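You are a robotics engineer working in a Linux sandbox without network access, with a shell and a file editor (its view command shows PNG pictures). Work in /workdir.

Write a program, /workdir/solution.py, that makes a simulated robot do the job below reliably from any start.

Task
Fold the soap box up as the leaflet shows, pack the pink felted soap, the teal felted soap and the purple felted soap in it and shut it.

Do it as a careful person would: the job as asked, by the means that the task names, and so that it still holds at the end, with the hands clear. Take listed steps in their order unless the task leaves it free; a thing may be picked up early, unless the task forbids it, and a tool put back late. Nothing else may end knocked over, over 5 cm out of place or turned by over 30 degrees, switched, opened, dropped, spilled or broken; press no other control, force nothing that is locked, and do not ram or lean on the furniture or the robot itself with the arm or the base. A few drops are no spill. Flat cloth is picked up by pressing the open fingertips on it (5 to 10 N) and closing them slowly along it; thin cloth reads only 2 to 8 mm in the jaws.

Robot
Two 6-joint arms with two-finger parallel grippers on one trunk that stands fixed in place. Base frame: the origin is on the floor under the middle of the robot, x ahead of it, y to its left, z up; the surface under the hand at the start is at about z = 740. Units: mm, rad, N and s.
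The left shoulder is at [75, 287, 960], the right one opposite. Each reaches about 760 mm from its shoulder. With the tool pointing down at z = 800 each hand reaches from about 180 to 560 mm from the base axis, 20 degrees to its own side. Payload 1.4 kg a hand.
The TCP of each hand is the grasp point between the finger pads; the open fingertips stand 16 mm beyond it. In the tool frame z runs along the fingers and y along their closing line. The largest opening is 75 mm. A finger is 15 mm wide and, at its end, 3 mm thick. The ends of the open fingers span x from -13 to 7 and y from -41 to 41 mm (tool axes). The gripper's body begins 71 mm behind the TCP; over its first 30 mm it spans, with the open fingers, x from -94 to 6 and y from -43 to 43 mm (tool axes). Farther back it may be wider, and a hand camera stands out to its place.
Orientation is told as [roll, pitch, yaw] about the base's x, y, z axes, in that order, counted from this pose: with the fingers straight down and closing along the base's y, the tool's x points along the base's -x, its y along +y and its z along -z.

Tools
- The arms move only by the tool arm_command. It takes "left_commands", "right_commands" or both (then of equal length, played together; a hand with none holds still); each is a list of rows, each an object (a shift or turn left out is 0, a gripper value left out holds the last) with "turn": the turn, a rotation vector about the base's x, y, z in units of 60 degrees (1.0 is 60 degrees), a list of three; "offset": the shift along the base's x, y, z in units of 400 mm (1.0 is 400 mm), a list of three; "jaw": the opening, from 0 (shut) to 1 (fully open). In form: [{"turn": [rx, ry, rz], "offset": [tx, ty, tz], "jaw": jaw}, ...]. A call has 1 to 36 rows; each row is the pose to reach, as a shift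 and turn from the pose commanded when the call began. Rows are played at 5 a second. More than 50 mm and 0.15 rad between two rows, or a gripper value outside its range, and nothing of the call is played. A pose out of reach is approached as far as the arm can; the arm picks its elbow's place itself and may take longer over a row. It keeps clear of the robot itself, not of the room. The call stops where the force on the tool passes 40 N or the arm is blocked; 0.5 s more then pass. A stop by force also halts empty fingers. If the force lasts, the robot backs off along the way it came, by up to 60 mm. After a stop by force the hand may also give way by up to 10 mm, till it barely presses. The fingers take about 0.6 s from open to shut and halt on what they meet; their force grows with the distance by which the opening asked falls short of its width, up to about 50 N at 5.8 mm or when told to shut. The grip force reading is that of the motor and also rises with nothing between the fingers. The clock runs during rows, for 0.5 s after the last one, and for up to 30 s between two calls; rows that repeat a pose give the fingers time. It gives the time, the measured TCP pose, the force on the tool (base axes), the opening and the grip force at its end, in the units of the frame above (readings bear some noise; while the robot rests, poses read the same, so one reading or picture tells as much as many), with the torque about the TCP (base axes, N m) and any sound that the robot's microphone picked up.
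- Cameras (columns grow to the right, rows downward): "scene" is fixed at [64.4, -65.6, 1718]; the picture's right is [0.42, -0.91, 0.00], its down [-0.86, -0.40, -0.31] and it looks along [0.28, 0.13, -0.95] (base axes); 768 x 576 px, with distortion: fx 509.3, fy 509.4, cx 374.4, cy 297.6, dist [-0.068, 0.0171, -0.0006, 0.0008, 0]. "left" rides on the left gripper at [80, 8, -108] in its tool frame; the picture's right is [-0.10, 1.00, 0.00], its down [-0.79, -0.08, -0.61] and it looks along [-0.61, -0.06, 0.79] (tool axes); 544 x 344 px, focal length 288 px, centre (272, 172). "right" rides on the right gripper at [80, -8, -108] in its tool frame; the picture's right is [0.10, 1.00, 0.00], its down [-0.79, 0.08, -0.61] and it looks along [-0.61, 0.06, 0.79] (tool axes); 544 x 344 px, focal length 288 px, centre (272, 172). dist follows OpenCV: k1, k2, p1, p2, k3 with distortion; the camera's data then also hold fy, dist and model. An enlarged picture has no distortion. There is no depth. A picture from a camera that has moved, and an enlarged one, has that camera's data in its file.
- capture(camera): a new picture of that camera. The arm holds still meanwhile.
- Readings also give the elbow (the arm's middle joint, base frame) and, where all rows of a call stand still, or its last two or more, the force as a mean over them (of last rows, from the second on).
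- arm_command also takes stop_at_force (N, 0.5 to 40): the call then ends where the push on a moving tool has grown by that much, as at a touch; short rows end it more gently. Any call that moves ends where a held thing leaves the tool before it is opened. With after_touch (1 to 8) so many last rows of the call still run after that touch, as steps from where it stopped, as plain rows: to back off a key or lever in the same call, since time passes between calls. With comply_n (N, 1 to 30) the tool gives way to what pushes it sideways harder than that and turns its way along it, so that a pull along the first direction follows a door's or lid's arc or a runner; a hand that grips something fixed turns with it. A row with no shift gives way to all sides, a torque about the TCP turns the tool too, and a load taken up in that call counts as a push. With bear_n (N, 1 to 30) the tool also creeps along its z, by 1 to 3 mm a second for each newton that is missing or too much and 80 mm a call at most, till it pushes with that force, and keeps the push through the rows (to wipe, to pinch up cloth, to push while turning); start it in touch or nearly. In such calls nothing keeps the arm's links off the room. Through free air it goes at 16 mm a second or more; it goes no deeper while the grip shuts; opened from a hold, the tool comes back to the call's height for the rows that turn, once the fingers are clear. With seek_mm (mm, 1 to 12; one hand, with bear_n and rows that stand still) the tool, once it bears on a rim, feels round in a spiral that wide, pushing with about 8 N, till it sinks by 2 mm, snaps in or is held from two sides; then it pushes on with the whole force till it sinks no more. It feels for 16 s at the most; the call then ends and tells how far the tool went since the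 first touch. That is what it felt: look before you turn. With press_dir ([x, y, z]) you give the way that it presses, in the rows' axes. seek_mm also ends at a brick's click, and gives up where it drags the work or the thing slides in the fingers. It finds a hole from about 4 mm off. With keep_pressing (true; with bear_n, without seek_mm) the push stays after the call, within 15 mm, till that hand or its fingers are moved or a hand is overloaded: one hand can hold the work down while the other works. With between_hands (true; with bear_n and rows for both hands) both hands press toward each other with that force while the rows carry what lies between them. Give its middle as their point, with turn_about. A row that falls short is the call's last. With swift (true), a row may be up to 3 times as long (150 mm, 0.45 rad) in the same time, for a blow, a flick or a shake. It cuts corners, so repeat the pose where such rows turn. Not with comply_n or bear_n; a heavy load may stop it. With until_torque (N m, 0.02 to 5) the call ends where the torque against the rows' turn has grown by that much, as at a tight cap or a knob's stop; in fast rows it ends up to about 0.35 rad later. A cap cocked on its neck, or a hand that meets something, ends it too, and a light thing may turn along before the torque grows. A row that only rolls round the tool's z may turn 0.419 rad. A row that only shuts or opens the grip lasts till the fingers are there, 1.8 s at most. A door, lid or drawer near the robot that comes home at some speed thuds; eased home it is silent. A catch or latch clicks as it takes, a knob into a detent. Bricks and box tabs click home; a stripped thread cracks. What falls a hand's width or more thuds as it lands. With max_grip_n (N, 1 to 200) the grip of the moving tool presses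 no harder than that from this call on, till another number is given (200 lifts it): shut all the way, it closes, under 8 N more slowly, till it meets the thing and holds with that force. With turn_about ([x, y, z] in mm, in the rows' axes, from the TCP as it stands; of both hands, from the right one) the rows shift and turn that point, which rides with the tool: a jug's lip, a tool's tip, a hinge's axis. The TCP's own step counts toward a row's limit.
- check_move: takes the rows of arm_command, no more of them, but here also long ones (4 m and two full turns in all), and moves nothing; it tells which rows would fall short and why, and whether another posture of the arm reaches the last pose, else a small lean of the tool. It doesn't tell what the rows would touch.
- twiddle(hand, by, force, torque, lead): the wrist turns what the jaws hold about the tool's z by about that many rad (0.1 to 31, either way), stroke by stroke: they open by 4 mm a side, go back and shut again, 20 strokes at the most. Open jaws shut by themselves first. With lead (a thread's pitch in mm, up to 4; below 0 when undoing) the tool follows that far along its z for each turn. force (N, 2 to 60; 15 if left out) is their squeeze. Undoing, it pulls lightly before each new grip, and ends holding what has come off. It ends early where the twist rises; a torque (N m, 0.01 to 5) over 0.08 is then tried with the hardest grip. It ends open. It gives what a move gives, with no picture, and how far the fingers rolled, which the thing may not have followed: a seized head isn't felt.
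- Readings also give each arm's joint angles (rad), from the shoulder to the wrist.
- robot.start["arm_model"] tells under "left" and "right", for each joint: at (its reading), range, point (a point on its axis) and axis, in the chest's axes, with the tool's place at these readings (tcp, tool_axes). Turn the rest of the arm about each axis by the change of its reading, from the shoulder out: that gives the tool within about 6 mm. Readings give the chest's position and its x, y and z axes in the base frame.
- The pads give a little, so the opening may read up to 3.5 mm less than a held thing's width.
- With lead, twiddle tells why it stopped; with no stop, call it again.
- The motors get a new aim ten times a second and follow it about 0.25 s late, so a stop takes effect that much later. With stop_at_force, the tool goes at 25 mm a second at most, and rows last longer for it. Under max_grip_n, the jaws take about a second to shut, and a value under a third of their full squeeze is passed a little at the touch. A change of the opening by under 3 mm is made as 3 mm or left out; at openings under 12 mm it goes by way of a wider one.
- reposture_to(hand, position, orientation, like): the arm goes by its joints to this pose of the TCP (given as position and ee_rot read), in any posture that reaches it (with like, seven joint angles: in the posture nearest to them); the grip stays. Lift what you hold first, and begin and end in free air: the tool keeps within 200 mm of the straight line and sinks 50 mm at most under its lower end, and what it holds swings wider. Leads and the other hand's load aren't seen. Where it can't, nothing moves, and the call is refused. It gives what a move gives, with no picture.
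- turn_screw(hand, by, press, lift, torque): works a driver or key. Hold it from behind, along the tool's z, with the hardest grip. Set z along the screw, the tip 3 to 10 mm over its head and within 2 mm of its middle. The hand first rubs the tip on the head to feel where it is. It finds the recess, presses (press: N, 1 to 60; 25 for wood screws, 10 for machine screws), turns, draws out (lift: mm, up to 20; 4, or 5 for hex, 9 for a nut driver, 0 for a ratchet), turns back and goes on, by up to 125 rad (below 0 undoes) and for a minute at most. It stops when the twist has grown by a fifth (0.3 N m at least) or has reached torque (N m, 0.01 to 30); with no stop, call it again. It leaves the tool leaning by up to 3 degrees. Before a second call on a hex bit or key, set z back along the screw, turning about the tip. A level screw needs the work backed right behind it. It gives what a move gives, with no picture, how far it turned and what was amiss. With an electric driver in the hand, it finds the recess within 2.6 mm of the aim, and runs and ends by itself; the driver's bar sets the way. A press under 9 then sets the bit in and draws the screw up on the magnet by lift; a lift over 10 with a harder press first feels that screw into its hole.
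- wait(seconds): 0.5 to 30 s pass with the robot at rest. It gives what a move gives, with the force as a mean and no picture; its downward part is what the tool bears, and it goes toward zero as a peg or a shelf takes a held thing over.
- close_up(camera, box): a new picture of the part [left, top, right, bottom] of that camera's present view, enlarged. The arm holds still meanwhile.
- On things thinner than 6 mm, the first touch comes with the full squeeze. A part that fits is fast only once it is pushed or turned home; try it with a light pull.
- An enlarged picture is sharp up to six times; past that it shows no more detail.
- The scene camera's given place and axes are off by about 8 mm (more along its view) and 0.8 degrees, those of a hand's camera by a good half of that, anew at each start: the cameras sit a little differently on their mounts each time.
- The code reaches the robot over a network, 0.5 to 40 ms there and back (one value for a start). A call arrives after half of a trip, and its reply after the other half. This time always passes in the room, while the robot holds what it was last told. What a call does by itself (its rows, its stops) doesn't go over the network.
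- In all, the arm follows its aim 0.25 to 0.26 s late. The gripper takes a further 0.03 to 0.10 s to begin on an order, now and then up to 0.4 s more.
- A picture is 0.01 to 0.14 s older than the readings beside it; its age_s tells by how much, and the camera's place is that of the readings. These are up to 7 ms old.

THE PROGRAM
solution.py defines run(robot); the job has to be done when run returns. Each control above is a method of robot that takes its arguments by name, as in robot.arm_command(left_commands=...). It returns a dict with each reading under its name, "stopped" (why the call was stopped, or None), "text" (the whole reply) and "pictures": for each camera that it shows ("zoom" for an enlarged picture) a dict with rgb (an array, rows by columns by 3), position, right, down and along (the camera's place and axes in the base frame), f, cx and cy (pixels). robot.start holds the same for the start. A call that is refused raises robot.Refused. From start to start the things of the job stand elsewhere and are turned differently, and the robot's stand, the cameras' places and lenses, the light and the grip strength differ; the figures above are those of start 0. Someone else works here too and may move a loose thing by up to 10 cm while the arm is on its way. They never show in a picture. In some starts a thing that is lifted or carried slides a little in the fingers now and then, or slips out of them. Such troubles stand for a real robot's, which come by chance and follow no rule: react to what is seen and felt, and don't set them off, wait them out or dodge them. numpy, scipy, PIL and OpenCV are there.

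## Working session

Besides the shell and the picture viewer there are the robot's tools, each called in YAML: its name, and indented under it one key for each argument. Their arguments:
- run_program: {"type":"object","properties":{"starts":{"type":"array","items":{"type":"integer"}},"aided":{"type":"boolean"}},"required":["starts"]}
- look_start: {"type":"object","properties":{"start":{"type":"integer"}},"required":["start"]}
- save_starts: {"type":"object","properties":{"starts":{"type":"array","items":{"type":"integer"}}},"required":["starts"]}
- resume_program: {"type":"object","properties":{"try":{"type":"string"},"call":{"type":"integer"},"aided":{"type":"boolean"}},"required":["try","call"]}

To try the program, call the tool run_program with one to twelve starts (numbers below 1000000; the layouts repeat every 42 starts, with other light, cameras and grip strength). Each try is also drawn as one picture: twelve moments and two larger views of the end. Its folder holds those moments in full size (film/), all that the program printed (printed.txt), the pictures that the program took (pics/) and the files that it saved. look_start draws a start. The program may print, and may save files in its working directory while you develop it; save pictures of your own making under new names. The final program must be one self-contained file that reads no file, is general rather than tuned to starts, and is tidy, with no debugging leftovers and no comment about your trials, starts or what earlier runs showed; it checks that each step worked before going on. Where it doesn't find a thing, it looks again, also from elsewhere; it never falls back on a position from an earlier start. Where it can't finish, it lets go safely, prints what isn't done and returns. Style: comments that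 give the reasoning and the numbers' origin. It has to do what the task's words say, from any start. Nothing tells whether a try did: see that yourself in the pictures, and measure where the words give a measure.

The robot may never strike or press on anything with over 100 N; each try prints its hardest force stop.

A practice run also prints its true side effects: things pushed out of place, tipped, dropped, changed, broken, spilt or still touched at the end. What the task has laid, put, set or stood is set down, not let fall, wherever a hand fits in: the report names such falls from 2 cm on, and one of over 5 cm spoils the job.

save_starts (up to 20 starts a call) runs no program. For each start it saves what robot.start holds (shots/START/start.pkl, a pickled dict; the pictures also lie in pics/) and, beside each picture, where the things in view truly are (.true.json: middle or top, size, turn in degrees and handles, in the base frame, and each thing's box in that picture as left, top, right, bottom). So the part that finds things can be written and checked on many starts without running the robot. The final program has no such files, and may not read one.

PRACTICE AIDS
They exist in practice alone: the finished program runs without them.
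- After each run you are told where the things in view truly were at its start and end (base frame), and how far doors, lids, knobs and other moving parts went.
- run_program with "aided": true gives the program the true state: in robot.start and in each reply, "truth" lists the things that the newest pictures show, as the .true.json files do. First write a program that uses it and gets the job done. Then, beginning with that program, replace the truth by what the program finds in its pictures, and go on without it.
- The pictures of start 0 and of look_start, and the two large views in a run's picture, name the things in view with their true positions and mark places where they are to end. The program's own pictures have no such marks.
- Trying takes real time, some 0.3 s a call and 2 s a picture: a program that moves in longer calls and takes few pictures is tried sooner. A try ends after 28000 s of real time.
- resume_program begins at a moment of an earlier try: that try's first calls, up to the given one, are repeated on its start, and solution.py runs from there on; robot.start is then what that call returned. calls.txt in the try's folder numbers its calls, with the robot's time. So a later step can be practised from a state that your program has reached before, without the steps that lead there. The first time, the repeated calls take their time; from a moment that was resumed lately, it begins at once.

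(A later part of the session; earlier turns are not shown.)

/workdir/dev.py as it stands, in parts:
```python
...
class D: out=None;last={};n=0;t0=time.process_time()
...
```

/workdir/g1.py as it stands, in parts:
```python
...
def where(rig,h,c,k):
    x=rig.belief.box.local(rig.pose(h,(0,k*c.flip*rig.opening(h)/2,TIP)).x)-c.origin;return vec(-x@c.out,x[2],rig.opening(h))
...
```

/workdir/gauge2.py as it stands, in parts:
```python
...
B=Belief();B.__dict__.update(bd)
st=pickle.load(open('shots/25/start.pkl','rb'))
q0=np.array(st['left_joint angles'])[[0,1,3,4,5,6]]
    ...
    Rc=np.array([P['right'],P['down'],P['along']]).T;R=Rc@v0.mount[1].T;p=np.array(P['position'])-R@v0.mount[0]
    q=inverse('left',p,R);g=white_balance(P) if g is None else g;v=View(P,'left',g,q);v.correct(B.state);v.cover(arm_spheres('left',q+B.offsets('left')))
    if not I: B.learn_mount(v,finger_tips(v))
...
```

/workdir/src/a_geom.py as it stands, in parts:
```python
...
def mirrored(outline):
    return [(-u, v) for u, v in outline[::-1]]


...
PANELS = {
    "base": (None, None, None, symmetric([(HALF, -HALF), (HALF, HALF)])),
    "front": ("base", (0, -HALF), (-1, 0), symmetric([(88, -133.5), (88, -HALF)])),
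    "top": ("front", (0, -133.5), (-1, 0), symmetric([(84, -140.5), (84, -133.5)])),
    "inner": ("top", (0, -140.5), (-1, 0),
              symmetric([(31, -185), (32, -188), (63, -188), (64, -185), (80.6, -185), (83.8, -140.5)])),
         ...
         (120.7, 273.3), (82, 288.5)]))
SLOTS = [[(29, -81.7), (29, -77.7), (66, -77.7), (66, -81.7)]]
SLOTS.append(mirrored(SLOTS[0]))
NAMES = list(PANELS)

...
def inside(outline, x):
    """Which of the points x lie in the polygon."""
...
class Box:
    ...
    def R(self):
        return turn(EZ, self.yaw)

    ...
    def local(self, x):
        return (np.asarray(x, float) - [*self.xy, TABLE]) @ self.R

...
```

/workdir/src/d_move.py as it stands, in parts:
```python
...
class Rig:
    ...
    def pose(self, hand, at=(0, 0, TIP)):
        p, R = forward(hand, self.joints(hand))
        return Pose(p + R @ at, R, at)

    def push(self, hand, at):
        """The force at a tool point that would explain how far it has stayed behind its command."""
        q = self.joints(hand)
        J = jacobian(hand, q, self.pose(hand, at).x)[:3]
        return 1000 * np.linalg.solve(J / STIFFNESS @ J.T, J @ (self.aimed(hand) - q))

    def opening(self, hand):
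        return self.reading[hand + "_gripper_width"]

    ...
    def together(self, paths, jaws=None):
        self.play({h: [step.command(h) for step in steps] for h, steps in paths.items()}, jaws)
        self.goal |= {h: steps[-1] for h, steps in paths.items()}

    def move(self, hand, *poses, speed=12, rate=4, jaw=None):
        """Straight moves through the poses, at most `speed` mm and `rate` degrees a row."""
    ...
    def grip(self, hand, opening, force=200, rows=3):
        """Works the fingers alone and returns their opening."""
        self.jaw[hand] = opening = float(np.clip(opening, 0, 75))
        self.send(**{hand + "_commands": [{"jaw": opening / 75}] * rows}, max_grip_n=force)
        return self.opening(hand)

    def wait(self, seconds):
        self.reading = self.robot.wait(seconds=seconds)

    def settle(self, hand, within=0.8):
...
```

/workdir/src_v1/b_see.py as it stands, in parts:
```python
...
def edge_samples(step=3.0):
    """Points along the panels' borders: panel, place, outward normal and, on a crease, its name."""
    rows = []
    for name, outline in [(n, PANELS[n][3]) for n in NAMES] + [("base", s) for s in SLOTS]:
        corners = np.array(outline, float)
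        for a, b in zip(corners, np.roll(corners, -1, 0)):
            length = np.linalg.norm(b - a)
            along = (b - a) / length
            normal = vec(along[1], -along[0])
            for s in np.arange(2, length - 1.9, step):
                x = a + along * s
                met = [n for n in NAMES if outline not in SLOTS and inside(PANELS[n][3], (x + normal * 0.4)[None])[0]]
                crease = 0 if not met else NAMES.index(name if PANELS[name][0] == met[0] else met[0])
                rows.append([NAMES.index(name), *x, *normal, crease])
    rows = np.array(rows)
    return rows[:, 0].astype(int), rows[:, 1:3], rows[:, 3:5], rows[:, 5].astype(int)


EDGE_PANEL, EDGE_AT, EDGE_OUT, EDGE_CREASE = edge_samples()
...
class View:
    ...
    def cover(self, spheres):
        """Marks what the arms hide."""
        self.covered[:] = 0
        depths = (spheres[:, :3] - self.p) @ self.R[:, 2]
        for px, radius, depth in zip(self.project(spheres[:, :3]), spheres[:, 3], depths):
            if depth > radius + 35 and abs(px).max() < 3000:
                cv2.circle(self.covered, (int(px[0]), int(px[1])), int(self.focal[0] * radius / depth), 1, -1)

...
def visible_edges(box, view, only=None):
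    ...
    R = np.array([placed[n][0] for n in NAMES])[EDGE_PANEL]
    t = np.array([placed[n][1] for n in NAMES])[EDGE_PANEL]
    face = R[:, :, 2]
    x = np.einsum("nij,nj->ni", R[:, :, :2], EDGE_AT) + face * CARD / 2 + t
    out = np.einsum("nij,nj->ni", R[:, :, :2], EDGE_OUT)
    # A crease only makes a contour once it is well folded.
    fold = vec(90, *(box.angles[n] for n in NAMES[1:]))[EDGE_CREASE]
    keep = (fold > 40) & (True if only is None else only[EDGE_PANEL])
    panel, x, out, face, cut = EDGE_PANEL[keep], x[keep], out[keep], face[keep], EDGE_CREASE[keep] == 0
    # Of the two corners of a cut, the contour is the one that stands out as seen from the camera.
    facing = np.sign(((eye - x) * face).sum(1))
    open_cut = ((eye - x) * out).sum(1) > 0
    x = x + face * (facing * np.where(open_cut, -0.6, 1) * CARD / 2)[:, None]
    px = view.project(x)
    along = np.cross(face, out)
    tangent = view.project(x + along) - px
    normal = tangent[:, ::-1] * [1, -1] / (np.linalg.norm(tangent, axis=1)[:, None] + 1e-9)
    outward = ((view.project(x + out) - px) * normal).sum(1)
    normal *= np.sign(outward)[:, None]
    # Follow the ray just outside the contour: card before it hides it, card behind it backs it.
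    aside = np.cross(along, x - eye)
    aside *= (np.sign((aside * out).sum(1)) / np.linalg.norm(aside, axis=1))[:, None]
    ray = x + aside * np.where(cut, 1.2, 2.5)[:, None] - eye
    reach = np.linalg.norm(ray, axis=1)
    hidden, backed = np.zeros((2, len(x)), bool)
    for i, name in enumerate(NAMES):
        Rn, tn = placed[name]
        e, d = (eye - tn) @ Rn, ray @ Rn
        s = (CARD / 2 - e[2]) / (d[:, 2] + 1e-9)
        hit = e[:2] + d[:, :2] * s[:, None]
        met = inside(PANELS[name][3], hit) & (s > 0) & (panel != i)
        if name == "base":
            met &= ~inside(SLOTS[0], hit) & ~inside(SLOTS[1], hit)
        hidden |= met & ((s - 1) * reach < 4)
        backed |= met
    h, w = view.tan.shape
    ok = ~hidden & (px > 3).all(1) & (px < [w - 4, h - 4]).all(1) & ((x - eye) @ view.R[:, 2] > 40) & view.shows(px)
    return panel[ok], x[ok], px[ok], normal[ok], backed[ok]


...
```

View /workdir/tmp/a.png

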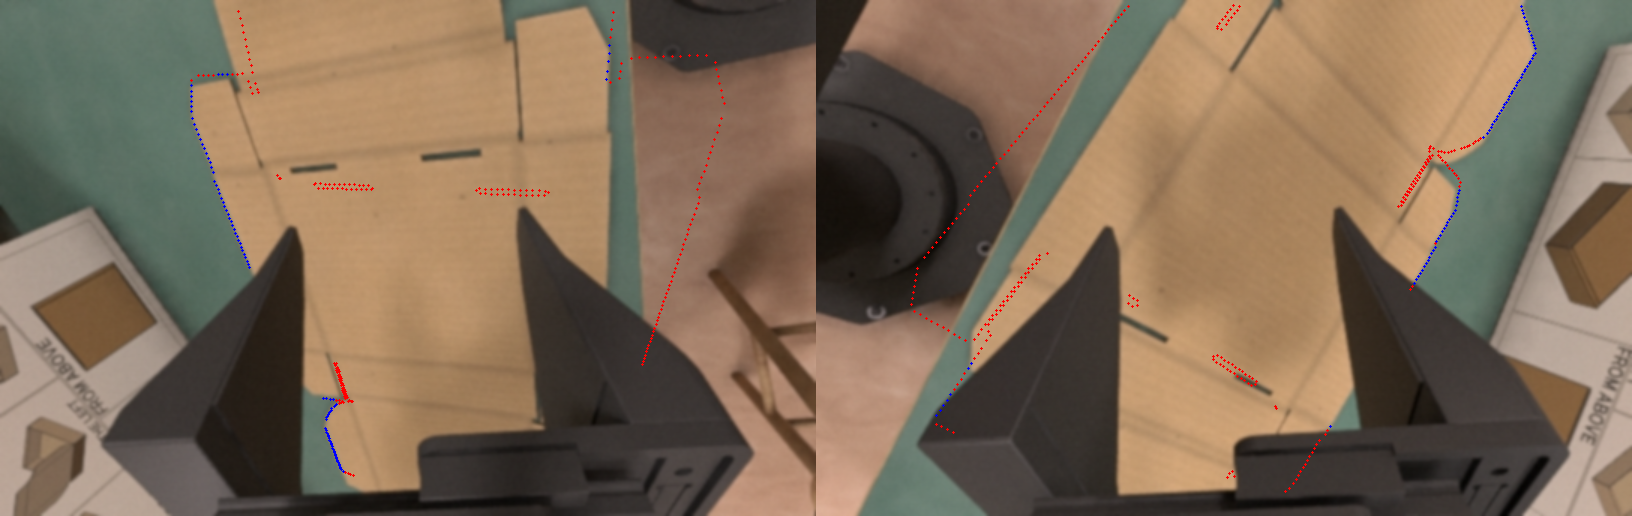

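```bash
cd /workdir; sed -i "s/^st=pickle/B=B.followed([dev.unpack(x,View) for x in vs],{},30,6);print(B.box.xy)\nst=pickle/" gauge2.py; sed -i "s/v=View(P,'left',g,q);/v=View(P,'left',g,q);print(np.round(v.mount[0],1),P['position'],q);/" gauge2.py; python3 gauge2.py; ls runs/074_start25/pics | head -20
```

```text
[373.7 180.4]
[  79.7    7.7 -108.2] [258.9, 54.8, 985.4] [ 0.5 -0.   2.4  0.5  1.5  1.8]
(np.float64(179.0), np.float64(299.0)) [1.1 1.  1.1]
[  79.7    7.7 -108.2] [246.1, 167.6, 1005.2] [ 0.8  0.6  1.7  1.3  2.1 -0. ]
(np.float64(172.0), np.float64(334.0)) [1.1 1.  1.1]
000_left.json
000_left.png
000_right.json
000_right.png
000_scene.json
000_scene.png
006_scene.json
006_scene.png
007_zoom.json
007_zoom.png
009_left.json
009_left.png
012_left.json
012_left.png
018_scene.json
018_scene.png
019_zoom.json
019_zoom.png
021_left.json
021_left.png
```

View /workdir/tmp/a.png

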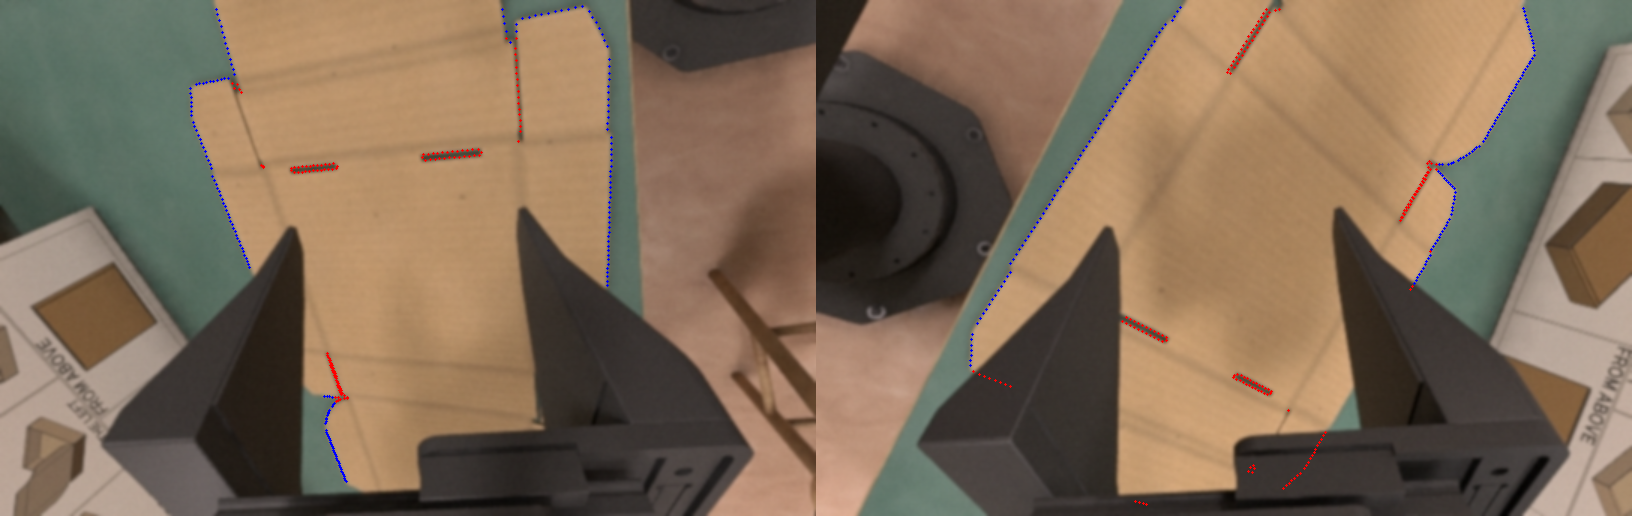

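```bash
cd /workdir; python3 - <<'E'
import re
def sub(f,a,b,n=1):
    s=open(f).read();assert s.count(a)>=1,(f,a);open(f,'w').write(s.replace(a,b))
sub('src/b_see.py','''    for name, outline in [(n, PANELS[n][3]) for n in NAMES] + [("base", s) for s in SLOTS]:
        corners = np.array(outline, float)''','''    for name in NAMES:
        corners = np.array(PANELS[name][3], float)''')
sub('src/b_see.py','if outline not in SLOTS and inside(','if inside(')
sub('src/b_see.py','''        if name == "base":
            met &= ~inside(SLOTS[0], hit) & ~inside(SLOTS[1], hit)
''','')
sub('src/b_see.py','''    panel, x, out, face, cut = EDGE_PANEL[keep], x[keep], out[keep], face[keep], EDGE_CREASE[keep] == 0''','''    panel, x, out, face = EDGE_PANEL[keep], x[keep], out[keep], face[keep]''')
sub('src/b_see.py','''    # Follow the ray just outside the contour: card before it hides it, card behind it backs it.''','''    # Follow a ray 3.6 mm outside the contour, across any slit: card before it hides it, card behind it backs it.''')
sub('src/b_see.py','ray = x + aside * np.where(cut, 1.2, 2.5)[:, None] - eye','ray = x + aside * 3.6 - eye')
sub('src/b_see.py','''        self.covered[:] = 0
''','''        self.covered[:] = 0
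        # The gripper's body fills the foot of a hand's picture.
        self.covered[280:] = self.q is not None
''')
sub('src/a_geom.py','''SLOTS = [[(29, -81.7), (29, -77.7), (66, -77.7), (66, -81.7)]]
SLOTS.append(mirrored(SLOTS[0]))
''','')
sub('src/d_move.py','''        self.goal |= {h: steps[-1] for h, steps in paths.items()}
''','''        self.goal |= {h: steps[-1] for h, steps in paths.items()}
        trace(self, paths)  #D
''')
sub('src/d_move.py','''        return self.opening(hand)

    def wait(self, seconds):
        self.reading = self.robot.wait(seconds=seconds)
''','''        trace(self, [hand])  #D
        return self.opening(hand)

    def wait(self, seconds):
        self.reading = self.robot.wait(seconds=seconds)
''')
open('dev.py','a').write('''
def trace(rig,hands):
    from scipy.spatial.transform import Rotation
    if not hasattr(D,'tr'): D.tr=open('trace.txt','w')
    who=[f.name for f in traceback.extract_stack() if f.name not in('trace','together','follow','move','grip')][-1]
    f=lambda x:' '.join('%5.1f'%k for k in x);b=rig.box
    for h in hands:
        g=rig.goal[h];p=rig.pose(h,g.at)
        print('%d %-10s %s goal %s off %s turn %s F %s push %s jaw %.0f/%.1f %.0fN'%(rig.robot.n,who[:10],h[0],f(b.local(g.x)),f((p.x-g.x)@b.R),f(np.degrees(Rotation.from_matrix(p.R@g.R.T).as_rotvec())@b.R),f(g.force@b.R),f(rig.push(h,g.at)@b.R),rig.jaw[h],rig.opening(h),rig.reading[h+'_gripper_force']),file=D.tr,flush=True)
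''')
E
grep -n SLOTS src/*.py; python3 build.py dev; python3 gauge2.py; echo '{"last":2}' > cfg.json
```

```text
[373.6 182.5]
[  79.7    7.7 -108.2] [258.9, 54.8, 985.4] [ 0.5 -0.   2.4  0.5  1.5  1.8]
(np.float64(170.6), np.float64(179.6)) [1.1 1.  1.1]
[  79.7    7.7 -108.2] [246.1, 167.6, 1005.2] [ 0.8  0.6  1.7  1.3  2.1 -0. ]
(np.float64(183.2846484764843), np.float64(204.4)) [1.1 1.  1.1]
```

run_program:
  starts: [11,25,0,3,7,18]
  aided: true

```text
start 11: the program ran to its end; ended at 798 s after 462 calls; force stops 3, the hardest at 42 N; side effects: soap box left side is still touched; picture: runs/075_start11/film.png
truly, at the start (base frame, mm): soap box middle [545.0, 94.0, 741.0], turned 29.0 degrees; pink felted soap middle [507.0, -360.0, 755.0], turned 11.0 degrees; soap box inside top [544.0, 96.0, 743.0], turned 29.0 degrees; teal felted soap middle [492.0, -277.0, 755.0], turned 11.0 degrees; purple felted soap middle [476.0, -193.0, 755.0], turned 11.0 degrees; soap box left back ear middle [396.0, 137.0, 741.0], turned to 0.0 degrees (shut 90.0, open 0.0); soap box left side middle [449.0, 41.0, 741.0], turned to 0.0 degrees (shut 90.0, open 0.0); soap box left lid wing middle [352.0, 237.0, 741.0], turned to 0.0 degrees (shut 90.0, open 0.0); soap box left front ear middle [503.0, -57.0, 741.0], turned to -0.0 degrees (shut 90.0, open 0.0); soap box back wall middle [492.0, 191.0, 741.0], turned to -0.0 degrees (shut 90.0, open 0.0); soap box lid middle [441.0, 283.0, 741.0], turned to 0.0 degrees (shut 90.0, open 0.0); soap box front wall middle [598.0, -2.0, 741.0], turned to -0.0 degrees (shut 90.0, open 0.0); soap box wall top middle [611.0, -26.0, 741.0], turned to -0.0 degrees (shut 90.0, open 0.0); soap box lid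 flap middle [393.0, 371.0, 741.0], turned to 0.0 degrees (shut 90.0, open 0.0); soap box inner wall middle [624.0, -49.0, 741.0], turned to 0.0 degrees (shut 90.0, open 0.0); soap tray middle [492.0, -277.0, 746.0], turned 11.0 degrees
truly, at the end (base frame, mm): soap box middle [476.0, 148.0, 741.0], turned 10.0 degrees; pink felted soap middle [507.0, -360.0, 755.0], turned 11.0 degrees; soap box inside top [475.0, 150.0, 743.0], turned 10.0 degrees; teal felted soap middle [492.0, -277.0, 755.0], turned 11.0 degrees; purple felted soap middle [476.0, -193.0, 755.0], turned 11.0 degrees; soap box left side middle [393.0, 134.0, 765.0], turned to 96.4 degrees (shut 90.0, open 0.0); soap box left back ear middle [374.0, 242.0, 765.0], turned to -1.3 degrees (shut 90.0, open 0.0); soap box left front ear middle [411.0, 23.0, 765.0], turned to -1.2 degrees (shut 90.0, open 0.0); soap box back wall middle [457.0, 257.0, 742.0], turned to 0.0 degrees (shut 90.0, open 0.0); soap box front wall middle [494.0, 40.0, 742.0], turned to 0.5 degrees (shut 90.0, open 0.0); soap box wall top middle [499.0, 13.0, 742.0], turned to 0.0 degrees (shut 90.0, open 0.0); soap box right side middle [584.0, 167.0, 742.0], turned to 0.6 degrees (shut 90.0, open 0.0); soap box inner wall middle [503.0, -13.0, 742.0], turned to 0.0 degrees (shut 90.0, open 0.0); soap box right back ear middle [566.0, 275.0, 742.0], turned to 0.0 degrees (shut 90.0, open 0.0); soap box right front ear middle [603.0, 56.0, 742.0], turned to 1.2 degrees (shut 90.0, open 0.0); soap box left lid wing middle [340.0, 347.0, 742.0], turned to 0.2 degrees (shut 90.0, open 0.0)
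truly, parts that move: soap box left back ear turns from 90 (shut) to 0 (open) degrees: 0 at the start, -4.1 to 1.2 on the way, -1.3 at the end; soap box left side turns from 90 (shut) to 0 (open) degrees: 0 at the start, -0.2 to 136.6 on the way, 96.4 at the end; soap box left lid wing turns from 90 (shut) to 0 (open) degrees: 0 at the start, 0 to 0.2 on the way, 0.2 at the end; soap box left front ear turns from 90 (shut) to 0 (open) degrees: -0 at the start, -4.1 to 0.6 on the way, -1.2 at the end; soap box back wall turns from 90 (shut) to 0 (open) degrees: -0 at the start, -1.5 to 0.8 on the way, 0 at the end; soap box lid turns from 90 (shut) to 0 (open) degrees: 0 at the start, -0.1 to 0.1 on the way, -0 at the end; soap box front wall turns from 90 (shut) to 0 (open) degrees: -0 at the start, -0 to 1.4 on the way, 0.5 at the end; soap box wall top turns from 90 (shut) to 0 (open) degrees: -0 at the start, -0.1 to -0 on the way, 0 at the end

start 25: the program ran to its end; ended at 1500 s after 783 calls; force stops 1, the hardest at 41 N; side effects: none; picture: runs/075_start25/film.png
truly, at the start (base frame, mm): soap box middle [388.0, 188.0, 741.0], turned -5.0 degrees; pink felted soap middle [485.0, -131.0, 755.0], turned -97.0 degrees; soap box inside top [388.0, 190.0, 743.0], turned -5.0 degrees; teal felted soap middle [569.0, -140.0, 755.0], turned -97.0 degrees; purple felted soap middle [654.0, -150.0, 755.0], turned -97.0 degrees; soap box left front ear middle [268.0, 87.0, 741.0], turned to -0.0 degrees (shut 90.0, open 0.0); soap box left side middle [278.0, 199.0, 741.0], turned to 0.0 degrees (shut 90.0, open 0.0); soap box front wall middle [377.0, 79.0, 741.0], turned to -0.0 degrees (shut 90.0, open 0.0); soap box wall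 top middle [375.0, 52.0, 741.0], turned to -0.0 degrees (shut 90.0, open 0.0); soap box inner wall middle [372.0, 26.0, 741.0], turned to 0.0 degrees (shut 90.0, open 0.0); soap box left back ear middle [289.0, 308.0, 741.0], turned to 0.0 degrees (shut 90.0, open 0.0); soap box right front ear middle [487.0, 66.0, 741.0], turned to -0.0 degrees (shut 90.0, open 0.0); soap box back wall middle [398.0, 298.0, 741.0], turned to -0.0 degrees (shut 90.0, open 0.0); soap box right side middle [497.0, 178.0, 741.0], turned to 0.0 degrees (shut 90.0, open 0.0); soap box right back ear middle [508.0, 287.0, 741.0], turned to 0.0 degrees (shut 90.0, open 0.0); soap box left lid wing middle [309.0, 415.0, 741.0], turned to 0.0 degrees (shut 90.0, open 0.0)
truly, at the end (base frame, mm): soap box middle [334.0, 143.0, 741.0], turned -11.0 degrees; pink felted soap middle [485.0, -131.0, 755.0], turned -97.0 degrees; soap box inside top [334.0, 145.0, 743.0], turned -11.0 degrees; teal felted soap middle [569.0, -140.0, 755.0], turned -97.0 degrees; purple felted soap middle [654.0, -150.0, 755.0], turned -97.0 degrees; soap box left lid wing middle [278.0, 377.0, 742.0], turned to 0.1 degrees (shut 90.0, open 0.0); soap box left back ear middle [266.0, 268.0, 765.0], turned to -1.0 degrees (shut 90.0, open 0.0); soap box lid flap middle [394.0, 453.0, 742.0], turned to 0.0 degrees (shut 90.0, open 0.0); soap box lid middle [375.0, 355.0, 741.0], turned to -0.0 degrees (shut 90.0, open 0.0); soap box back wall middle [355.0, 252.0, 742.0], turned to 0.0 degrees (shut 90.0, open 0.0); soap box left side middle [246.0, 161.0, 765.0], turned to 81.4 degrees (shut 90.0, open 0.0); soap box right lid wing middle [474.0, 339.0, 742.0], turned to 0.1 degrees (shut 90.0, open 0.0); soap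 box right back ear middle [443.0, 234.0, 765.0], turned to -1.3 degrees (shut 90.0, open 0.0)
truly, parts that move: soap box left front ear turns from 90 (shut) to 0 (open) degrees: -0 at the start, -8.4 to 0.3 on the way, -0.8 at the end; soap box left side turns from 90 (shut) to 0 (open) degrees: 0 at the start, 0 to 138.7 on the way, 81.4 at the end; soap box front wall turns from 90 (shut) to 0 (open) degrees: -0 at the start, -0 to 0.4 on the way, 0.1 at the end; soap box wall top turns from 90 (shut) to 0 (open) degrees: -0 at the start, -0 to -0 on the way, -0 at the end; soap box inner wall turns from 90 (shut) to 0 (open) degrees: 0 at the start, 0 to 0 on the way, -0 at the end; soap box left back ear turns from 90 (shut) to 0 (open) degrees: 0 at the start, -8.4 to 0 on the way, -1 at the end; soap box right front ear turns from 90 (shut) to 0 (open) degrees: -0 at the start, -8.8 to 0.5 on the way, -1.2 at the end; soap box back wall turns from 90 (shut) to 0 (open) degrees: -0 at the start, -0.3 to 0.1 on the way, 0 at the end

start 0: the program ran to its end; ended at 67 s after 44 calls; force stops 0; side effects: none; picture: runs/075_start0/film.png
truly, at the start (base frame, mm): soap box middle [305.0, 120.0, 741.0], turned 0.0 degrees; pink felted soap middle [297.0, -177.0, 755.0], turned -91.0 degrees; soap box inside top [305.0, 122.0, 743.0], turned 0.0 degrees; teal felted soap middle [382.0, -178.0, 755.0], turned -91.0 degrees; purple felted soap middle [467.0, -179.0, 755.0], turned -91.0 degrees; soap tray middle [382.0, -178.0, 746.0], turned -91.0 degrees; soap box left side middle [195.0, 121.0, 741.0], turned to -0.0 degrees (shut 90.0, open 0.0); soap box inner wall middle [304.0, -43.0, 741.0], turned to 0.0 degrees (shut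 90.0, open 0.0); soap box front wall middle [304.0, 10.0, 741.0], turned to -0.0 degrees (shut 90.0, open 0.0); soap box left front ear middle [194.0, 9.0, 741.0], turned to -0.0 degrees (shut 90.0, open 0.0); soap box wall top middle [304.0, -17.0, 741.0], turned to -0.0 degrees (shut 90.0, open 0.0); soap box right front ear middle [414.0, 7.0, 741.0], turned to -0.0 degrees (shut 90.0, open 0.0); soap box back wall middle [305.0, 231.0, 741.0], turned to -0.0 degrees (shut 90.0, open 0.0); soap box right side middle [415.0, 120.0, 741.0], turned to 0.0 degrees (shut 90.0, open 0.0); soap box left back ear middle [195.0, 231.0, 741.0], turned to 0.0 degrees (shut 90.0, open 0.0); soap box right back ear middle [415.0, 229.0, 741.0], turned to 0.0 degrees (shut 90.0, open 0.0)
truly, at the end (base frame, mm): soap box middle [305.0, 120.0, 741.0], turned 0.0 degrees; pink felted soap middle [297.0, -177.0, 755.0], turned -91.0 degrees; soap box inside top [305.0, 122.0, 743.0], turned 0.0 degrees; teal felted soap middle [382.0, -178.0, 755.0], turned -91.0 degrees; purple felted soap middle [467.0, -179.0, 755.0], turned -91.0 degrees; soap box lid flap middle [306.0, 436.0, 741.0], turned to 0.0 degrees (shut 90.0, open 0.0); soap box left lid wing middle [206.0, 339.0, 741.0], turned to 0.0 degrees (shut 90.0, open 0.0); soap box lid middle [306.0, 336.0, 741.0], turned to 0.0 degrees (shut 90.0, open 0.0); soap box right lid wing middle [406.0, 338.0, 741.0], turned to 0.0 degrees (shut 90.0, open 0.0); soap box left back ear middle [195.0, 231.0, 741.0], turned to 0.0 degrees (shut 90.0, open 0.0); soap box back wall middle [305.0, 231.0, 741.0], turned to -0.0 degrees (shut 90.0, open 0.0); soap box right back ear middle [415.0, 229.0, 741.0], turned to 0.0 degrees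 (shut 90.0, open 0.0); soap tray middle [382.0, -178.0, 746.0], turned -91.0 degrees; napkin basket middle [570.0, -460.0, 765.0], turned -90.0 degrees; soap box left side middle [195.0, 121.0, 741.0], turned to -0.0 degrees (shut 90.0, open 0.0)
truly, parts that move: soap box left side turns from 90 (shut) to 0 (open) degrees: -0 at the start, -0 to -0 on the way, -0 at the end; soap box inner wall turns from 90 (shut) to 0 (open) degrees: 0 at the start, 0 to 0 on the way, 0 at the end; soap box front wall turns from 90 (shut) to 0 (open) degrees: -0 at the start, -0 to -0 on the way, -0 at the end; soap box left front ear turns from 90 (shut) to 0 (open) degrees: -0 at the start, -0 to -0 on the way, -0 at the end; soap box wall top turns from 90 (shut) to 0 (open) degrees: -0 at the start, -0 to -0 on the way, -0 at the end; soap box right front ear turns from 90 (shut) to 0 (open) degrees: -0 at the start, -0 to -0 on the way, -0 at the end; soap box back wall turns from 90 (shut) to 0 (open) degrees: -0 at the start, -0 to -0 on the way, -0 at the end; soap box right side turns from 90 (shut) to 0 (open) degrees: 0 at the start, 0 to 0 on the way, 0 at the end

start 3: the program ran to its end; ended at 1165 s after 617 calls; force stops 2, the hardest at 40 N; side effects: none; picture: runs/075_start3/film.png
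truly, at the start (base frame, mm): soap box middle [380.0, 135.0, 741.0], turned 21.0 degrees; pink felted soap middle [326.0, -362.0, 755.0], turned 13.0 degrees; soap box inside top [379.0, 136.0, 743.0], turned 21.0 degrees; teal felted soap middle [308.0, -279.0, 755.0], turned 13.0 degrees; purple felted soap middle [289.0, -196.0, 755.0], turned 13.0 degrees; soap tray middle [308.0, -279.0, 746.0], turned 13.0 degrees; soap box left front ear middle [317.0, -10.0, 741.0], turned to -0.0 degrees (shut 90.0, open 0.0); soap box left side middle [277.0, 95.0, 741.0], turned to 0.0 degrees (shut 90.0, open 0.0); soap box front wall middle [419.0, 32.0, 741.0], turned to -0.0 degrees (shut 90.0, open 0.0); soap box wall top middle [429.0, 6.0, 741.0], turned to -0.0 degrees (shut 90.0, open 0.0); soap box left back ear middle [238.0, 198.0, 741.0], turned to 0.0 degrees (shut 90.0, open 0.0); soap box inner wall middle [438.0, -18.0, 741.0], turned to 0.0 degrees (shut 90.0, open 0.0); soap box back wall middle [341.0, 238.0, 741.0], turned to -0.0 degrees (shut 90.0, open 0.0); soap box right front ear middle [523.0, 69.0, 741.0], turned to -0.0 degrees (shut 90.0, open 0.0); soap box right side middle [483.0, 174.0, 741.0], turned to 0.0 degrees (shut 90.0, open 0.0); soap box left lid wing middle [209.0, 303.0, 741.0], turned to 0.0 degrees (shut 90.0, open 0.0)
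truly, at the end (base frame, mm): soap box middle [336.0, 130.0, 742.0], turned 3.0 degrees; pink felted soap middle [326.0, -362.0, 755.0], turned 13.0 degrees; soap box inside top [336.0, 131.0, 743.0], turned 3.0 degrees; teal felted soap middle [308.0, -279.0, 755.0], turned 13.0 degrees; purple felted soap middle [289.0, -196.0, 755.0], turned 13.0 degrees; soap box left lid wing middle [224.0, 342.0, 742.0], turned to 0.1 degrees (shut 90.0, open 0.0); soap tray middle [308.0, -279.0, 746.0], turned 13.0 degrees; soap box lid flap middle [318.0, 445.0, 742.0], turned to 0.0 degrees (shut 90.0, open 0.0); soap box lid middle [324.0, 345.0, 741.0], turned to 0.0 degrees (shut 90.0, open 0.0); soap box left back ear middle [239.0, 234.0, 765.0], turned to -3.2 degrees (shut 90.0, open 0.0); napkin basket middle [570.0, -510.0, 765.0], turned -90.0 degrees
truly, parts that move: soap box left front ear turns from 90 (shut) to 0 (open) degrees: -0 at the start, -14.1 to -0 on the way, -2.9 at the end; soap box left side turns from 90 (shut) to 0 (open) degrees: 0 at the start, 0 to 140.7 on the way, 83.2 at the end; soap box front wall turns from 90 (shut) to 0 (open) degrees: -0 at the start, -0 to 0.3 on the way, 0.1 at the end; soap box wall top turns from 90 (shut) to 0 (open) degrees: -0 at the start, -0 to -0 on the way, -0 at the end; soap box left back ear turns from 90 (shut) to 0 (open) degrees: 0 at the start, -14.2 to 0 on the way, -3.2 at the end; soap box inner wall turns from 90 (shut) to 0 (open) degrees: 0 at the start, 0 to 0 on the way, -0 at the end; soap box back wall turns from 90 (shut) to 0 (open) degrees: -0 at the start, -0.2 to 0.1 on the way, -0 at the end; soap box right front ear turns from 90 (shut) to 0 (open) degrees: -0 at the start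, -9.6 to 0.4 on the way, -1.3 at the end

start 7: the program ran to its end; ended at 204 s after 79 calls; force stops 0; side effects: none; picture: runs/075_start7/film.png
truly, at the start (base frame, mm): soap box middle [487.0, 129.0, 741.0], turned 32.0 degrees; pink felted soap middle [469.0, -190.0, 755.0], turned -84.0 degrees; soap box inside top [486.0, 131.0, 743.0], turned 32.0 degrees; teal felted soap middle [554.0, -181.0, 755.0], turned -84.0 degrees; purple felted soap middle [638.0, -172.0, 755.0], turned -84.0 degrees; soap box left back ear middle [336.0, 164.0, 741.0], turned to 0.0 degrees (shut 90.0, open 0.0); soap box left side middle [394.0, 71.0, 741.0], turned to 0.0 degrees (shut 90.0, open 0.0); soap box left lid wing middle [286.0, 261.0, 741.0], turned to 0.0 degrees (shut 90.0, open 0.0); soap box back wall middle [428.0, 223.0, 741.0], turned to -0.0 degrees (shut 90.0, open 0.0); soap box lid middle [373.0, 312.0, 741.0], turned to -0.0 degrees (shut 90.0, open 0.0); soap box left front ear middle [453.0, -24.0, 741.0], turned to -0.0 degrees (shut 90.0, open 0.0); soap box front wall middle [546.0, 36.0, 741.0], turned to -0.0 degrees (shut 90.0, open 0.0); soap box right back ear middle [522.0, 281.0, 741.0], turned to 0.0 degrees (shut 90.0, open 0.0); soap box wall top middle [560.0, 13.0, 741.0], turned to -0.0 degrees (shut 90.0, open 0.0); soap box lid flap middle [319.0, 397.0, 741.0], turned to 0.0 degrees (shut 90.0, open 0.0); soap box right side middle [580.0, 188.0, 741.0], turned to -0.0 degrees (shut 90.0, open 0.0)
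truly, at the end (base frame, mm): soap box middle [487.0, 129.0, 741.0], turned 32.0 degrees; pink felted soap middle [469.0, -190.0, 755.0], turned -84.0 degrees; soap box inside top [486.0, 131.0, 743.0], turned 32.0 degrees; teal felted soap middle [554.0, -181.0, 755.0], turned -84.0 degrees; purple felted soap middle [638.0, -172.0, 755.0], turned -84.0 degrees; soap box lid flap middle [319.0, 397.0, 741.0], turned to 0.0 degrees (shut 90.0, open 0.0); soap box left lid wing middle [286.0, 261.0, 741.0], turned to 0.0 degrees (shut 90.0, open 0.0); soap box lid middle [373.0, 312.0, 741.0], turned to -0.0 degrees (shut 90.0, open 0.0); soap box right lid wing middle [456.0, 368.0, 741.0], turned to 0.0 degrees (shut 90.0, open 0.0); soap box left back ear middle [336.0, 164.0, 741.0], turned to 0.0 degrees (shut 90.0, open 0.0); soap box back wall middle [428.0, 223.0, 741.0], turned to -0.0 degrees (shut 90.0, open 0.0)
truly, parts that move: soap box left back ear turns from 90 (shut) to 0 (open) degrees: 0 at the start, 0 to 0 on the way, 0 at the end; soap box left side turns from 90 (shut) to 0 (open) degrees: 0 at the start, 0 to 0 on the way, 0 at the end; soap box left lid wing turns from 90 (shut) to 0 (open) degrees: 0 at the start, 0 to 0 on the way, 0 at the end; soap box back wall turns from 90 (shut) to 0 (open) degrees: -0 at the start, -0 to -0 on the way, -0 at the end; soap box lid turns from 90 (shut) to 0 (open) degrees: -0 at the start, -0 to -0 on the way, -0 at the end; soap box left front ear turns from 90 (shut) to 0 (open) degrees: -0 at the start, -0 to -0 on the way, -0 at the end; soap box front wall turns from 90 (shut) to 0 (open) degrees: -0 at the start, -0 to -0 on the way, -0 at the end; soap box right back ear turns from 90 (shut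) to 0 (open) degrees: 0 at the start, 0 to 0 on the way, 0 at the end

start 18: the program ran to its end; ended at 761 s after 395 calls; force stops 1, the hardest at 40 N; side effects: none; picture: runs/075_start18/film.png
truly, at the start (base frame, mm): soap box middle [376.0, 223.0, 741.0], turned 6.0 degrees; pink felted soap middle [392.0, -99.0, 755.0], turned -94.0 degrees; soap box inside top [376.0, 225.0, 743.0], turned 6.0 degrees; teal felted soap middle [477.0, -104.0, 755.0], turned -94.0 degrees; purple felted soap middle [562.0, -109.0, 755.0], turned -94.0 degrees; soap box left side middle [266.0, 212.0, 741.0], turned to 0.0 degrees (shut 90.0, open 0.0); soap box left back ear middle [255.0, 321.0, 741.0], turned to 0.0 degrees (shut 90.0, open 0.0); soap box back wall middle [365.0, 333.0, 741.0], turned to -0.0 degrees (shut 90.0, open 0.0); soap box front wall middle [387.0, 113.0, 741.0], turned to -0.0 degrees (shut 90.0, open 0.0); soap box left front ear middle [278.0, 100.0, 741.0], turned to -0.0 degrees (shut 90.0, open 0.0); soap box wall top middle [390.0, 87.0, 741.0], turned to -0.0 degrees (shut 90.0, open 0.0); soap box right side middle [486.0, 234.0, 741.0], turned to 0.0 degrees (shut 90.0, open 0.0); soap box inner wall middle [393.0, 60.0, 741.0], turned to 0.0 degrees (shut 90.0, open 0.0); soap box right back ear middle [474.0, 343.0, 741.0], turned to 0.0 degrees (shut 90.0, open 0.0); leaflet middle [601.0, 267.0, 888.0], turned -90.0 degrees; soap box right front ear middle [497.0, 122.0, 741.0], turned to -0.0 degrees (shut 90.0, open 0.0)
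truly, at the end (base frame, mm): soap box middle [374.0, 206.0, 742.0], turned 2.0 degrees; pink felted soap middle [392.0, -99.0, 755.0], turned -94.0 degrees; soap box inside top [374.0, 208.0, 743.0], turned 2.0 degrees; teal felted soap middle [477.0, -104.0, 755.0], turned -94.0 degrees; purple felted soap middle [562.0, -109.0, 755.0], turned -94.0 degrees; soap box left lid wing middle [266.0, 420.0, 742.0], turned to 0.1 degrees (shut 90.0, open 0.0); soap box left back ear middle [279.0, 312.0, 765.0], turned to -1.2 degrees (shut 90.0, open 0.0); soap box lid flap middle [362.0, 521.0, 742.0], turned to 0.0 degrees (shut 90.0, open 0.0); soap box lid middle [366.0, 421.0, 741.0], turned to 0.0 degrees (shut 90.0, open 0.0); soap box back wall middle [370.0, 316.0, 742.0], turned to -0.0 degrees (shut 90.0, open 0.0); soap box right lid wing middle [466.0, 428.0, 742.0], turned to 0.1 degrees (shut 90.0, open 0.0); soap box left side middle [284.0, 202.0, 765.0], turned to 81.4 degrees (shut 90.0, open 0.0); napkin basket middle [520.0, -410.0, 765.0], turned -90.0 degrees; soap box right back ear middle [480.0, 320.0, 742.0], turned to 0.0 degrees (shut 90.0, open 0.0)
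truly, parts that move: soap box left side turns from 90 (shut) to 0 (open) degrees: 0 at the start, 0 to 138 on the way, 81.4 at the end; soap box left back ear turns from 90 (shut) to 0 (open) degrees: 0 at the start, -6.9 to 0 on the way, -1.2 at the end; soap box back wall turns from 90 (shut) to 0 (open) degrees: -0 at the start, -0.4 to 0.1 on the way, -0 at the end; soap box front wall turns from 90 (shut) to 0 (open) degrees: -0 at the start, -0 to 0.2 on the way, 0 at the end; soap box left front ear turns from 90 (shut) to 0 (open) degrees: -0 at the start, -6.9 to 0.2 on the way, -1.2 at the end; soap box wall top turns from 90 (shut) to 0 (open) degrees: -0 at the start, -0 to -0 on the way, -0 at the end; soap box right side turns from 90 (shut) to 0 (open) degrees: 0 at the start, 0 to 0 on the way, 0 at the end; soap box inner wall turns from 90 (shut) to 0 (open) degrees: 0 at the start, 0 to 0 on the way, -0 at the end
```

```bash
cd /workdir; for s in 0 7; do echo == $s; cut -c1-150 runs/075_start$s/log.txt | tail -14; done; for s in 11 25 3 18; do echo == $s; grep -E 'flat|MISH|GIVE|CRASH|TEXT|slid|room|STEP' runs/075_start$s/log.txt | cut -c1-130 | head -24; done
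```

```text
== 0
MISHAP 16 the blank is not where it was
survey 0.8 [568. 200.] 2 0.9 [276. 116.] 0
22   seen 294 121 1   0.75 | (305 120 0) 
 calibrate left 145.4 272.2 [-0.4 -0.1  0.6  1.2  0.3  2.8] [297.1 118. ]
MISHAP 24 the blank is not where it was
survey 0.8 [568. 200.] 2 0.9 [276. 116.] 0
30   seen 295 121 1   0.75 | (305 120 0) 
 calibrate left 145.6 275.2 [-0.4 -0.2  0.5  1.2  0.3  2.8] [297.3 118. ]
MISHAP 32 the blank is not where it was
survey 0.8 [568. 200.] 2 0.9 [276. 116.] 0
38   seen 294 121 1   0.75 | (305 120 0) 
 calibrate left 144.5 276.2 [-0.4 -0.1  0.6  1.1  0.3  2.7] [297.1 118.1]
MISHAP 40 the blank is not where it was
GIVEUP the blank is not where it was
== 7
51   seen 491 119 32   0.72 | (487 129 32) 
 calibrate left 188.9 266.4 [ 0.4 -0.1 -0.5 -0.4  1.7  1.3] [492.1 126.1]
 calibrate left 218.1 236.0 [ 0.4 -0.  -0.3 -0.8  1.6  1.1] [492.4 129. ]
 calibrate left 241.0 325.0 [ 0.3 -0.1 -0.2 -0.9  1.6  1.2] [492.3 129.1]
 calibrate right 0.0 232.0 [0. 0. 0. 0. 0. 0.] [492.3 129.1]
MISHAP 60 the blank is not where it was
survey 0.7 [756. 152.] -4 0.8 [488. 120.] 33
66   seen 491 119 32   0.72 | (487 129 32) 
 calibrate left 186.4 260.4 [ 0.4 -0.1 -0.5 -0.5  1.7  1.4] [492.4 125.9]
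 calibrate left 223.0 242.0 [ 0.3  0.  -0.5 -0.6  1.6  1. ] [492.8 129.7]
 calibrate left 241.7 330.0 [ 0.3  0.2 -0.7 -0.6  1.6  1.2] [493.8 128.8]
 calibrate right 0.0 228.0 [0. 0. 0. 0. 0. 0.] [493.8 128.8]
MISHAP 75 the blank is not where it was
GIVEUP the blank is not where it was
== 11
STEP 0 finding the blank
MISHAP 12 the blank is not where it was
STEP 1 the near side wall
  TEXT 115 ['stopped in row 1 (left hand): the force on the tool passed its limit at 40 N (the readings are from after the stop)']
MISHAP 125 the near panel does not stay up
room 3 20.6 12.0 (array([460., 140.]), 0.0)
plan sliding the box 38.1 right {'tilt': 36, 'away': -135, 'spin': 210}
plan sliding the box 62.7 left {'tilt': 12, 'away': 90, 'spin': 0}
slid [464.4 136.8] 2.4 for [460. 140.] 0.0
MISHAP 239 the fingers have missed the card
MISHAP 325 the fingers have missed the card
room 3 20.6 22 (array([460., 140.]), 0.0)
plan sliding the box 17.5 right {'tilt': 36, 'away': -135, 'spin': 60}
plan sliding the box 62.7 left {'tilt': 12, 'away': 90, 'spin': 0}
slid [466.1 132.6] 0.9 for [460. 140.] 0.0
  TEXT 400 ['stopped in row 1 (left hand): the force on the tool passed its limit at 40 N (the readings are from after the stop)']
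MISHAP 402 the fingers have missed the card
439 flat (468 148 9) NBE=-4 near=136 NFE=-4
457 flat (470 149 9) near=135
  TEXT 458 ['stopped in row 6 (left hand): the force on the tool passed its limit at 42 N (the readings are from after the stop)']
MISHAP 458 it found no way there; nothing moved
  TEXT 459 ['left hand out of reach, approached as far as the arm can: row 1 (row 1: joint 4 at its end (1 is at the shoulder); sh
GIVEUP it found no way there; nothing moved
== 25
STEP 0 finding the blank
STEP 1 the near side wall
  TEXT 65 ['stopped in row 1 (left hand): the force on the tool passed its limit at 41 N (the readings are from after the stop)']
86 flat (390 186 -6) NFE=-4 near=136 NBE=-4
104 flat (392 185 -6) near=134
121 flat (393 184 -6) near=101
STEP 2 the far side wall
190 flat (388 187 -6) FFE=-2 far=135 FBE=-2
208 flat (381 187 -6) far=119
226 flat (365 187 -8) far=100
MISHAP 233 the far panel does not stay up
252 flat (348 187 -10) FFE=-5 far=136 FBE=-5
room 1 43.8 22 (array([370., 140.]), -6.0)
plan sliding the box 13.5 right {'tilt': 12, 'away': -90, 'spin': 240}
plan sliding the box 30.2 left {'tilt': 12, 'away': 90, 'spin': 30}
slid [363.9 150.2] -7.7 for [370. 140.] -6.0
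299 flat (353 156 -9) far=114
317 flat (343 157 -9) far=100
MISHAP 324 the far panel does not stay up
room 1 43.8 22 (array([370., 140.]), -6.0)
plan sliding the box 13.3 right {'tilt': 12, 'away': -90, 'spin': 120}
plan sliding the box 41.4 left {'tilt': 12, 'away': 90, 'spin': 30}
slid [362.  143.2] -8.4 for [370. 140.] -6.0
368 flat (351 147 -9) FFE=-5 far=136 FBE=-5
== 3
STEP 0 finding the blank
STEP 1 the near side wall
84 flat (386 142 22) NFE=-5 near=137 NBE=-5
102 flat (389 145 22) NFE=-4 near=136 NBE=-4
120 flat (394 148 22) near=107
MISHAP 127 the near panel does not stay up
145 flat (401 152 23) NFE=-12 near=140 NBE=-12
163 flat (402 153 23) NFE=-5 near=136 NBE=-5
181 flat (407 156 24) near=107
STEP 2 the far side wall
  TEXT 236 ['stopped in row 1 (left hand): the force on the tool passed its limit at 40 N (the readings are from after the stop)']
293 flat (393 156 24) FFE=-4 far=136 FBE=-4
311 flat (388 152 23) far=133
329 flat (380 148 23) far=98
MISHAP 336 the far panel does not stay up
355 flat (368 142 22) FFE=-5 far=136 FBE=-5
room 1 41.3 22 (array([385., 140.]), -6.0)
plan sliding the box 13.4 right {'tilt': 12, 'away': -90, 'spin': 60}
plan sliding the box 29.0 left {'tilt': 12, 'away': 90, 'spin': 0}
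slid [387.3 142.1] 12.1 for [385. 140.] -6.0
402 flat (381 140 14) far=132
420 flat (371 137 14) far=98
MISHAP 427 the far panel does not stay up
446 flat (357 133 12) FFE=-6 far=137 FBE=-6
== 18
STEP 0 finding the blank
STEP 1 the near side wall
  TEXT 33 ['stopped in row 1 (left hand): the force on the tool passed its limit at 40 N (the readings are from after the stop)']
105 flat (386 226 6) near=135 NBE=-2 NFE=-2
123 flat (387 226 6) near=135
141 flat (393 226 6) near=100
STEP 2 the far side wall
room 9 12.8 10.9 (array([340., 200.]), -6.0)
plan sliding the box 14.1 right {'tilt': 36, 'away': -90, 'spin': 90}
plan sliding the box 61.2 left {'tilt': 12, 'away': 90, 'spin': 30}
slid [347.3 199.2] -4.3 for [340. 200.] -6.0
room 9 12.8 22 (array([340., 200.]), -6.0)
plan sliding the box 27.8 right {'tilt': 24, 'away': -90, 'spin': 60}
plan sliding the box 61.2 left {'tilt': 12, 'away': 90, 'spin': 30}
slid [348.6 197.6] -3.0 for [340. 200.] -6.0
MISHAP 195 the arms have no room for the far
room 9 12.8 22 (array([340., 200.]), -6.0)
plan sliding the box 27.7 right {'tilt': 24, 'away': -90, 'spin': 60}
plan sliding the box 61.2 left {'tilt': 12, 'away': 90, 'spin': 30}
slid [351.5 200.3] -2.2 for [340. 200.] -6.0
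room 9 12.8 22 (array([340., 200.]), -6.0)
plan sliding the box 28.4 right {'tilt': 24, 'away': -90, 'spin': 60}
plan sliding the box 61.2 left {'tilt': 12, 'away': 90, 'spin': 30}
slid [349.4 198.5] -3.0 for [340. 200.] -6.0
```

```bash
cd /workdir; wc -l g[1-4].py f[12].py; ls -d runs/0[4-7]* | tr '\n' ' '; grep -l "flatten" *.py; grep -h -E "flat" runs/0[5-7][0-3]*/log.txt runs/05[4-9]*/log.txt runs/06[4-9]*/log.txt | cut -c1-160 | head -30; sed -n '/^8[0-9] /p;/^7[5-9] /p' runs/075_start25/trace.txt
```

```text
  111 g1.py
   78 g2.py
   76 g3.py
  101 g4.py
   85 f1.py
   96 f2.py
  547 total
runs/040_start18 runs/040_start25 runs/041_start18 runs/041_start25 runs/042_start25 runs/043_start25 runs/044_start25 runs/045_start25 runs/046_start25 runs/047_start25 runs/048_start25 runs/049_start25 runs/050_start25 runs/051_start25 runs/052_start25 runs/053_start25 runs/054_start25 runs/055_start25 runs/056_start25 runs/057_start25 runs/058_start25 runs/059_start25 runs/060_start25 runs/061_start25 runs/062_start25 runs/063_start25 runs/064_start25 runs/065_start25 runs/066_start25 runs/067_start25 runs/068_start25 runs/069_start25 runs/070_start25 runs/071_start25 runs/072_start25 runs/073_start25 runs/074_start11 runs/074_start25 runs/075_start0 runs/075_start11 runs/075_start18 runs/075_start25 runs/075_start3 runs/075_start7 core.py
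final.py
g2.py
solution.py
 flat [33.3  3.5  3.4 11.5 30.9  0. ]
 flat [39.5  3.5  8.9 11.1 31.6  3.8]
 flat [47.   4.  11.7 13.  36.4  3.3]
 flat [47.4  4.1 11.2 13.4 37.4  4.1]
 flat [47.4  4.  11.1 13.1 37.4  3.5]
 flat [42.5  5.1 10.9 12.5 32.5  3.9]
 flat [45.3  4.8  9.7 14.2 36.8  3.2]
 flat [45.2  5.1 10.  14.4 36.4  2.5]
 flat [45.2  4.9 10.  13.9 36.4  3.2]
 flat [45.   4.2  9.8 13.2 36.3  3.2]
 flat [45.4  4.6  9.8 14.  36.8  3. ]
 flat [43.8  4.9  8.9 14.2 36.1  4. ]
 flat [43.4  5.4 13.7 10.5 30.1  0.1]
814 flat (384 189 -14) lid=2.2 NW=91.0
 flat [41.5  3.4 12.   8.2 29.8  0.1]
838 flat (383 188 -13) lid=2.1 FW=90.0
 flat [41.   7.  11.5  7.1 29.5  0. ]
863 flat (383 188 -13) lid=2.1 flap=103.3
KEEP flat call 863
 flat [40.8  5.1 13.2 10.8 28.2  0. ]
585 flat (393 184 -10) back=1.1 lid=2.2 flap=94.2
76 flatten    l goal -36.1   0.0   9.0 off  -3.3   2.1  -1.8 turn  -0.1   0.5   0.0 F   0.0   0.0   0.0 push   0.2  -0.3   0.6 jaw 75/74.7 0N
81 flatten    l goal -36.1   0.0   1.5 off  -0.1  -0.5   4.2 turn   0.2  -0.2  -0.1 F   0.0   0.0 -16.0 push   1.0  -0.7 -20.1 jaw 75/74.5 0N
82 flatten    l goal -36.1   0.0   1.5 off  -0.9   1.2   7.5 turn   0.3   0.5   0.5 F   3.0  -0.0 -16.0 push   2.5  -0.8 -19.3 jaw 75/73.6 0N
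83 flatten    l goal -45.0  -0.0   7.1 off  -3.4   1.0   8.5 turn   0.2   0.6   0.2 F   3.0  -0.0 -16.0 push   2.5  -0.7 -19.1 jaw 33/33.0 0N
84 flatten    l goal -46.9   0.0   4.1 off -19.9  -0.1   7.1 turn  -0.3   4.4  -1.0 F   0.0   0.0 -18.0 push   0.6  -0.7 -22.9 jaw 33/33.8 4N
87 flatten    l goal -41.5  -0.0   6.8 off -12.2   1.4   9.5 turn   0.1   2.9  -0.6 F   0.0   0.0 -16.0 push   0.1  -0.4 -18.3 jaw 33/32.5 0N
88 flatten    l goal -33.1  -0.0   1.5 off -12.0  -0.2   8.0 turn  -0.2   2.6  -0.7 F   0.0   0.0  -8.0 push   0.5  -0.2 -10.5 jaw 75/74.4 0N
89 flatten    l goal -33.1  -0.0   3.0 off -11.8  -1.4   3.7 turn  -0.6   2.2  -0.3 F   0.0   0.0   0.0 push   1.2  -0.2  -2.8 jaw 75/74.8 0N
```

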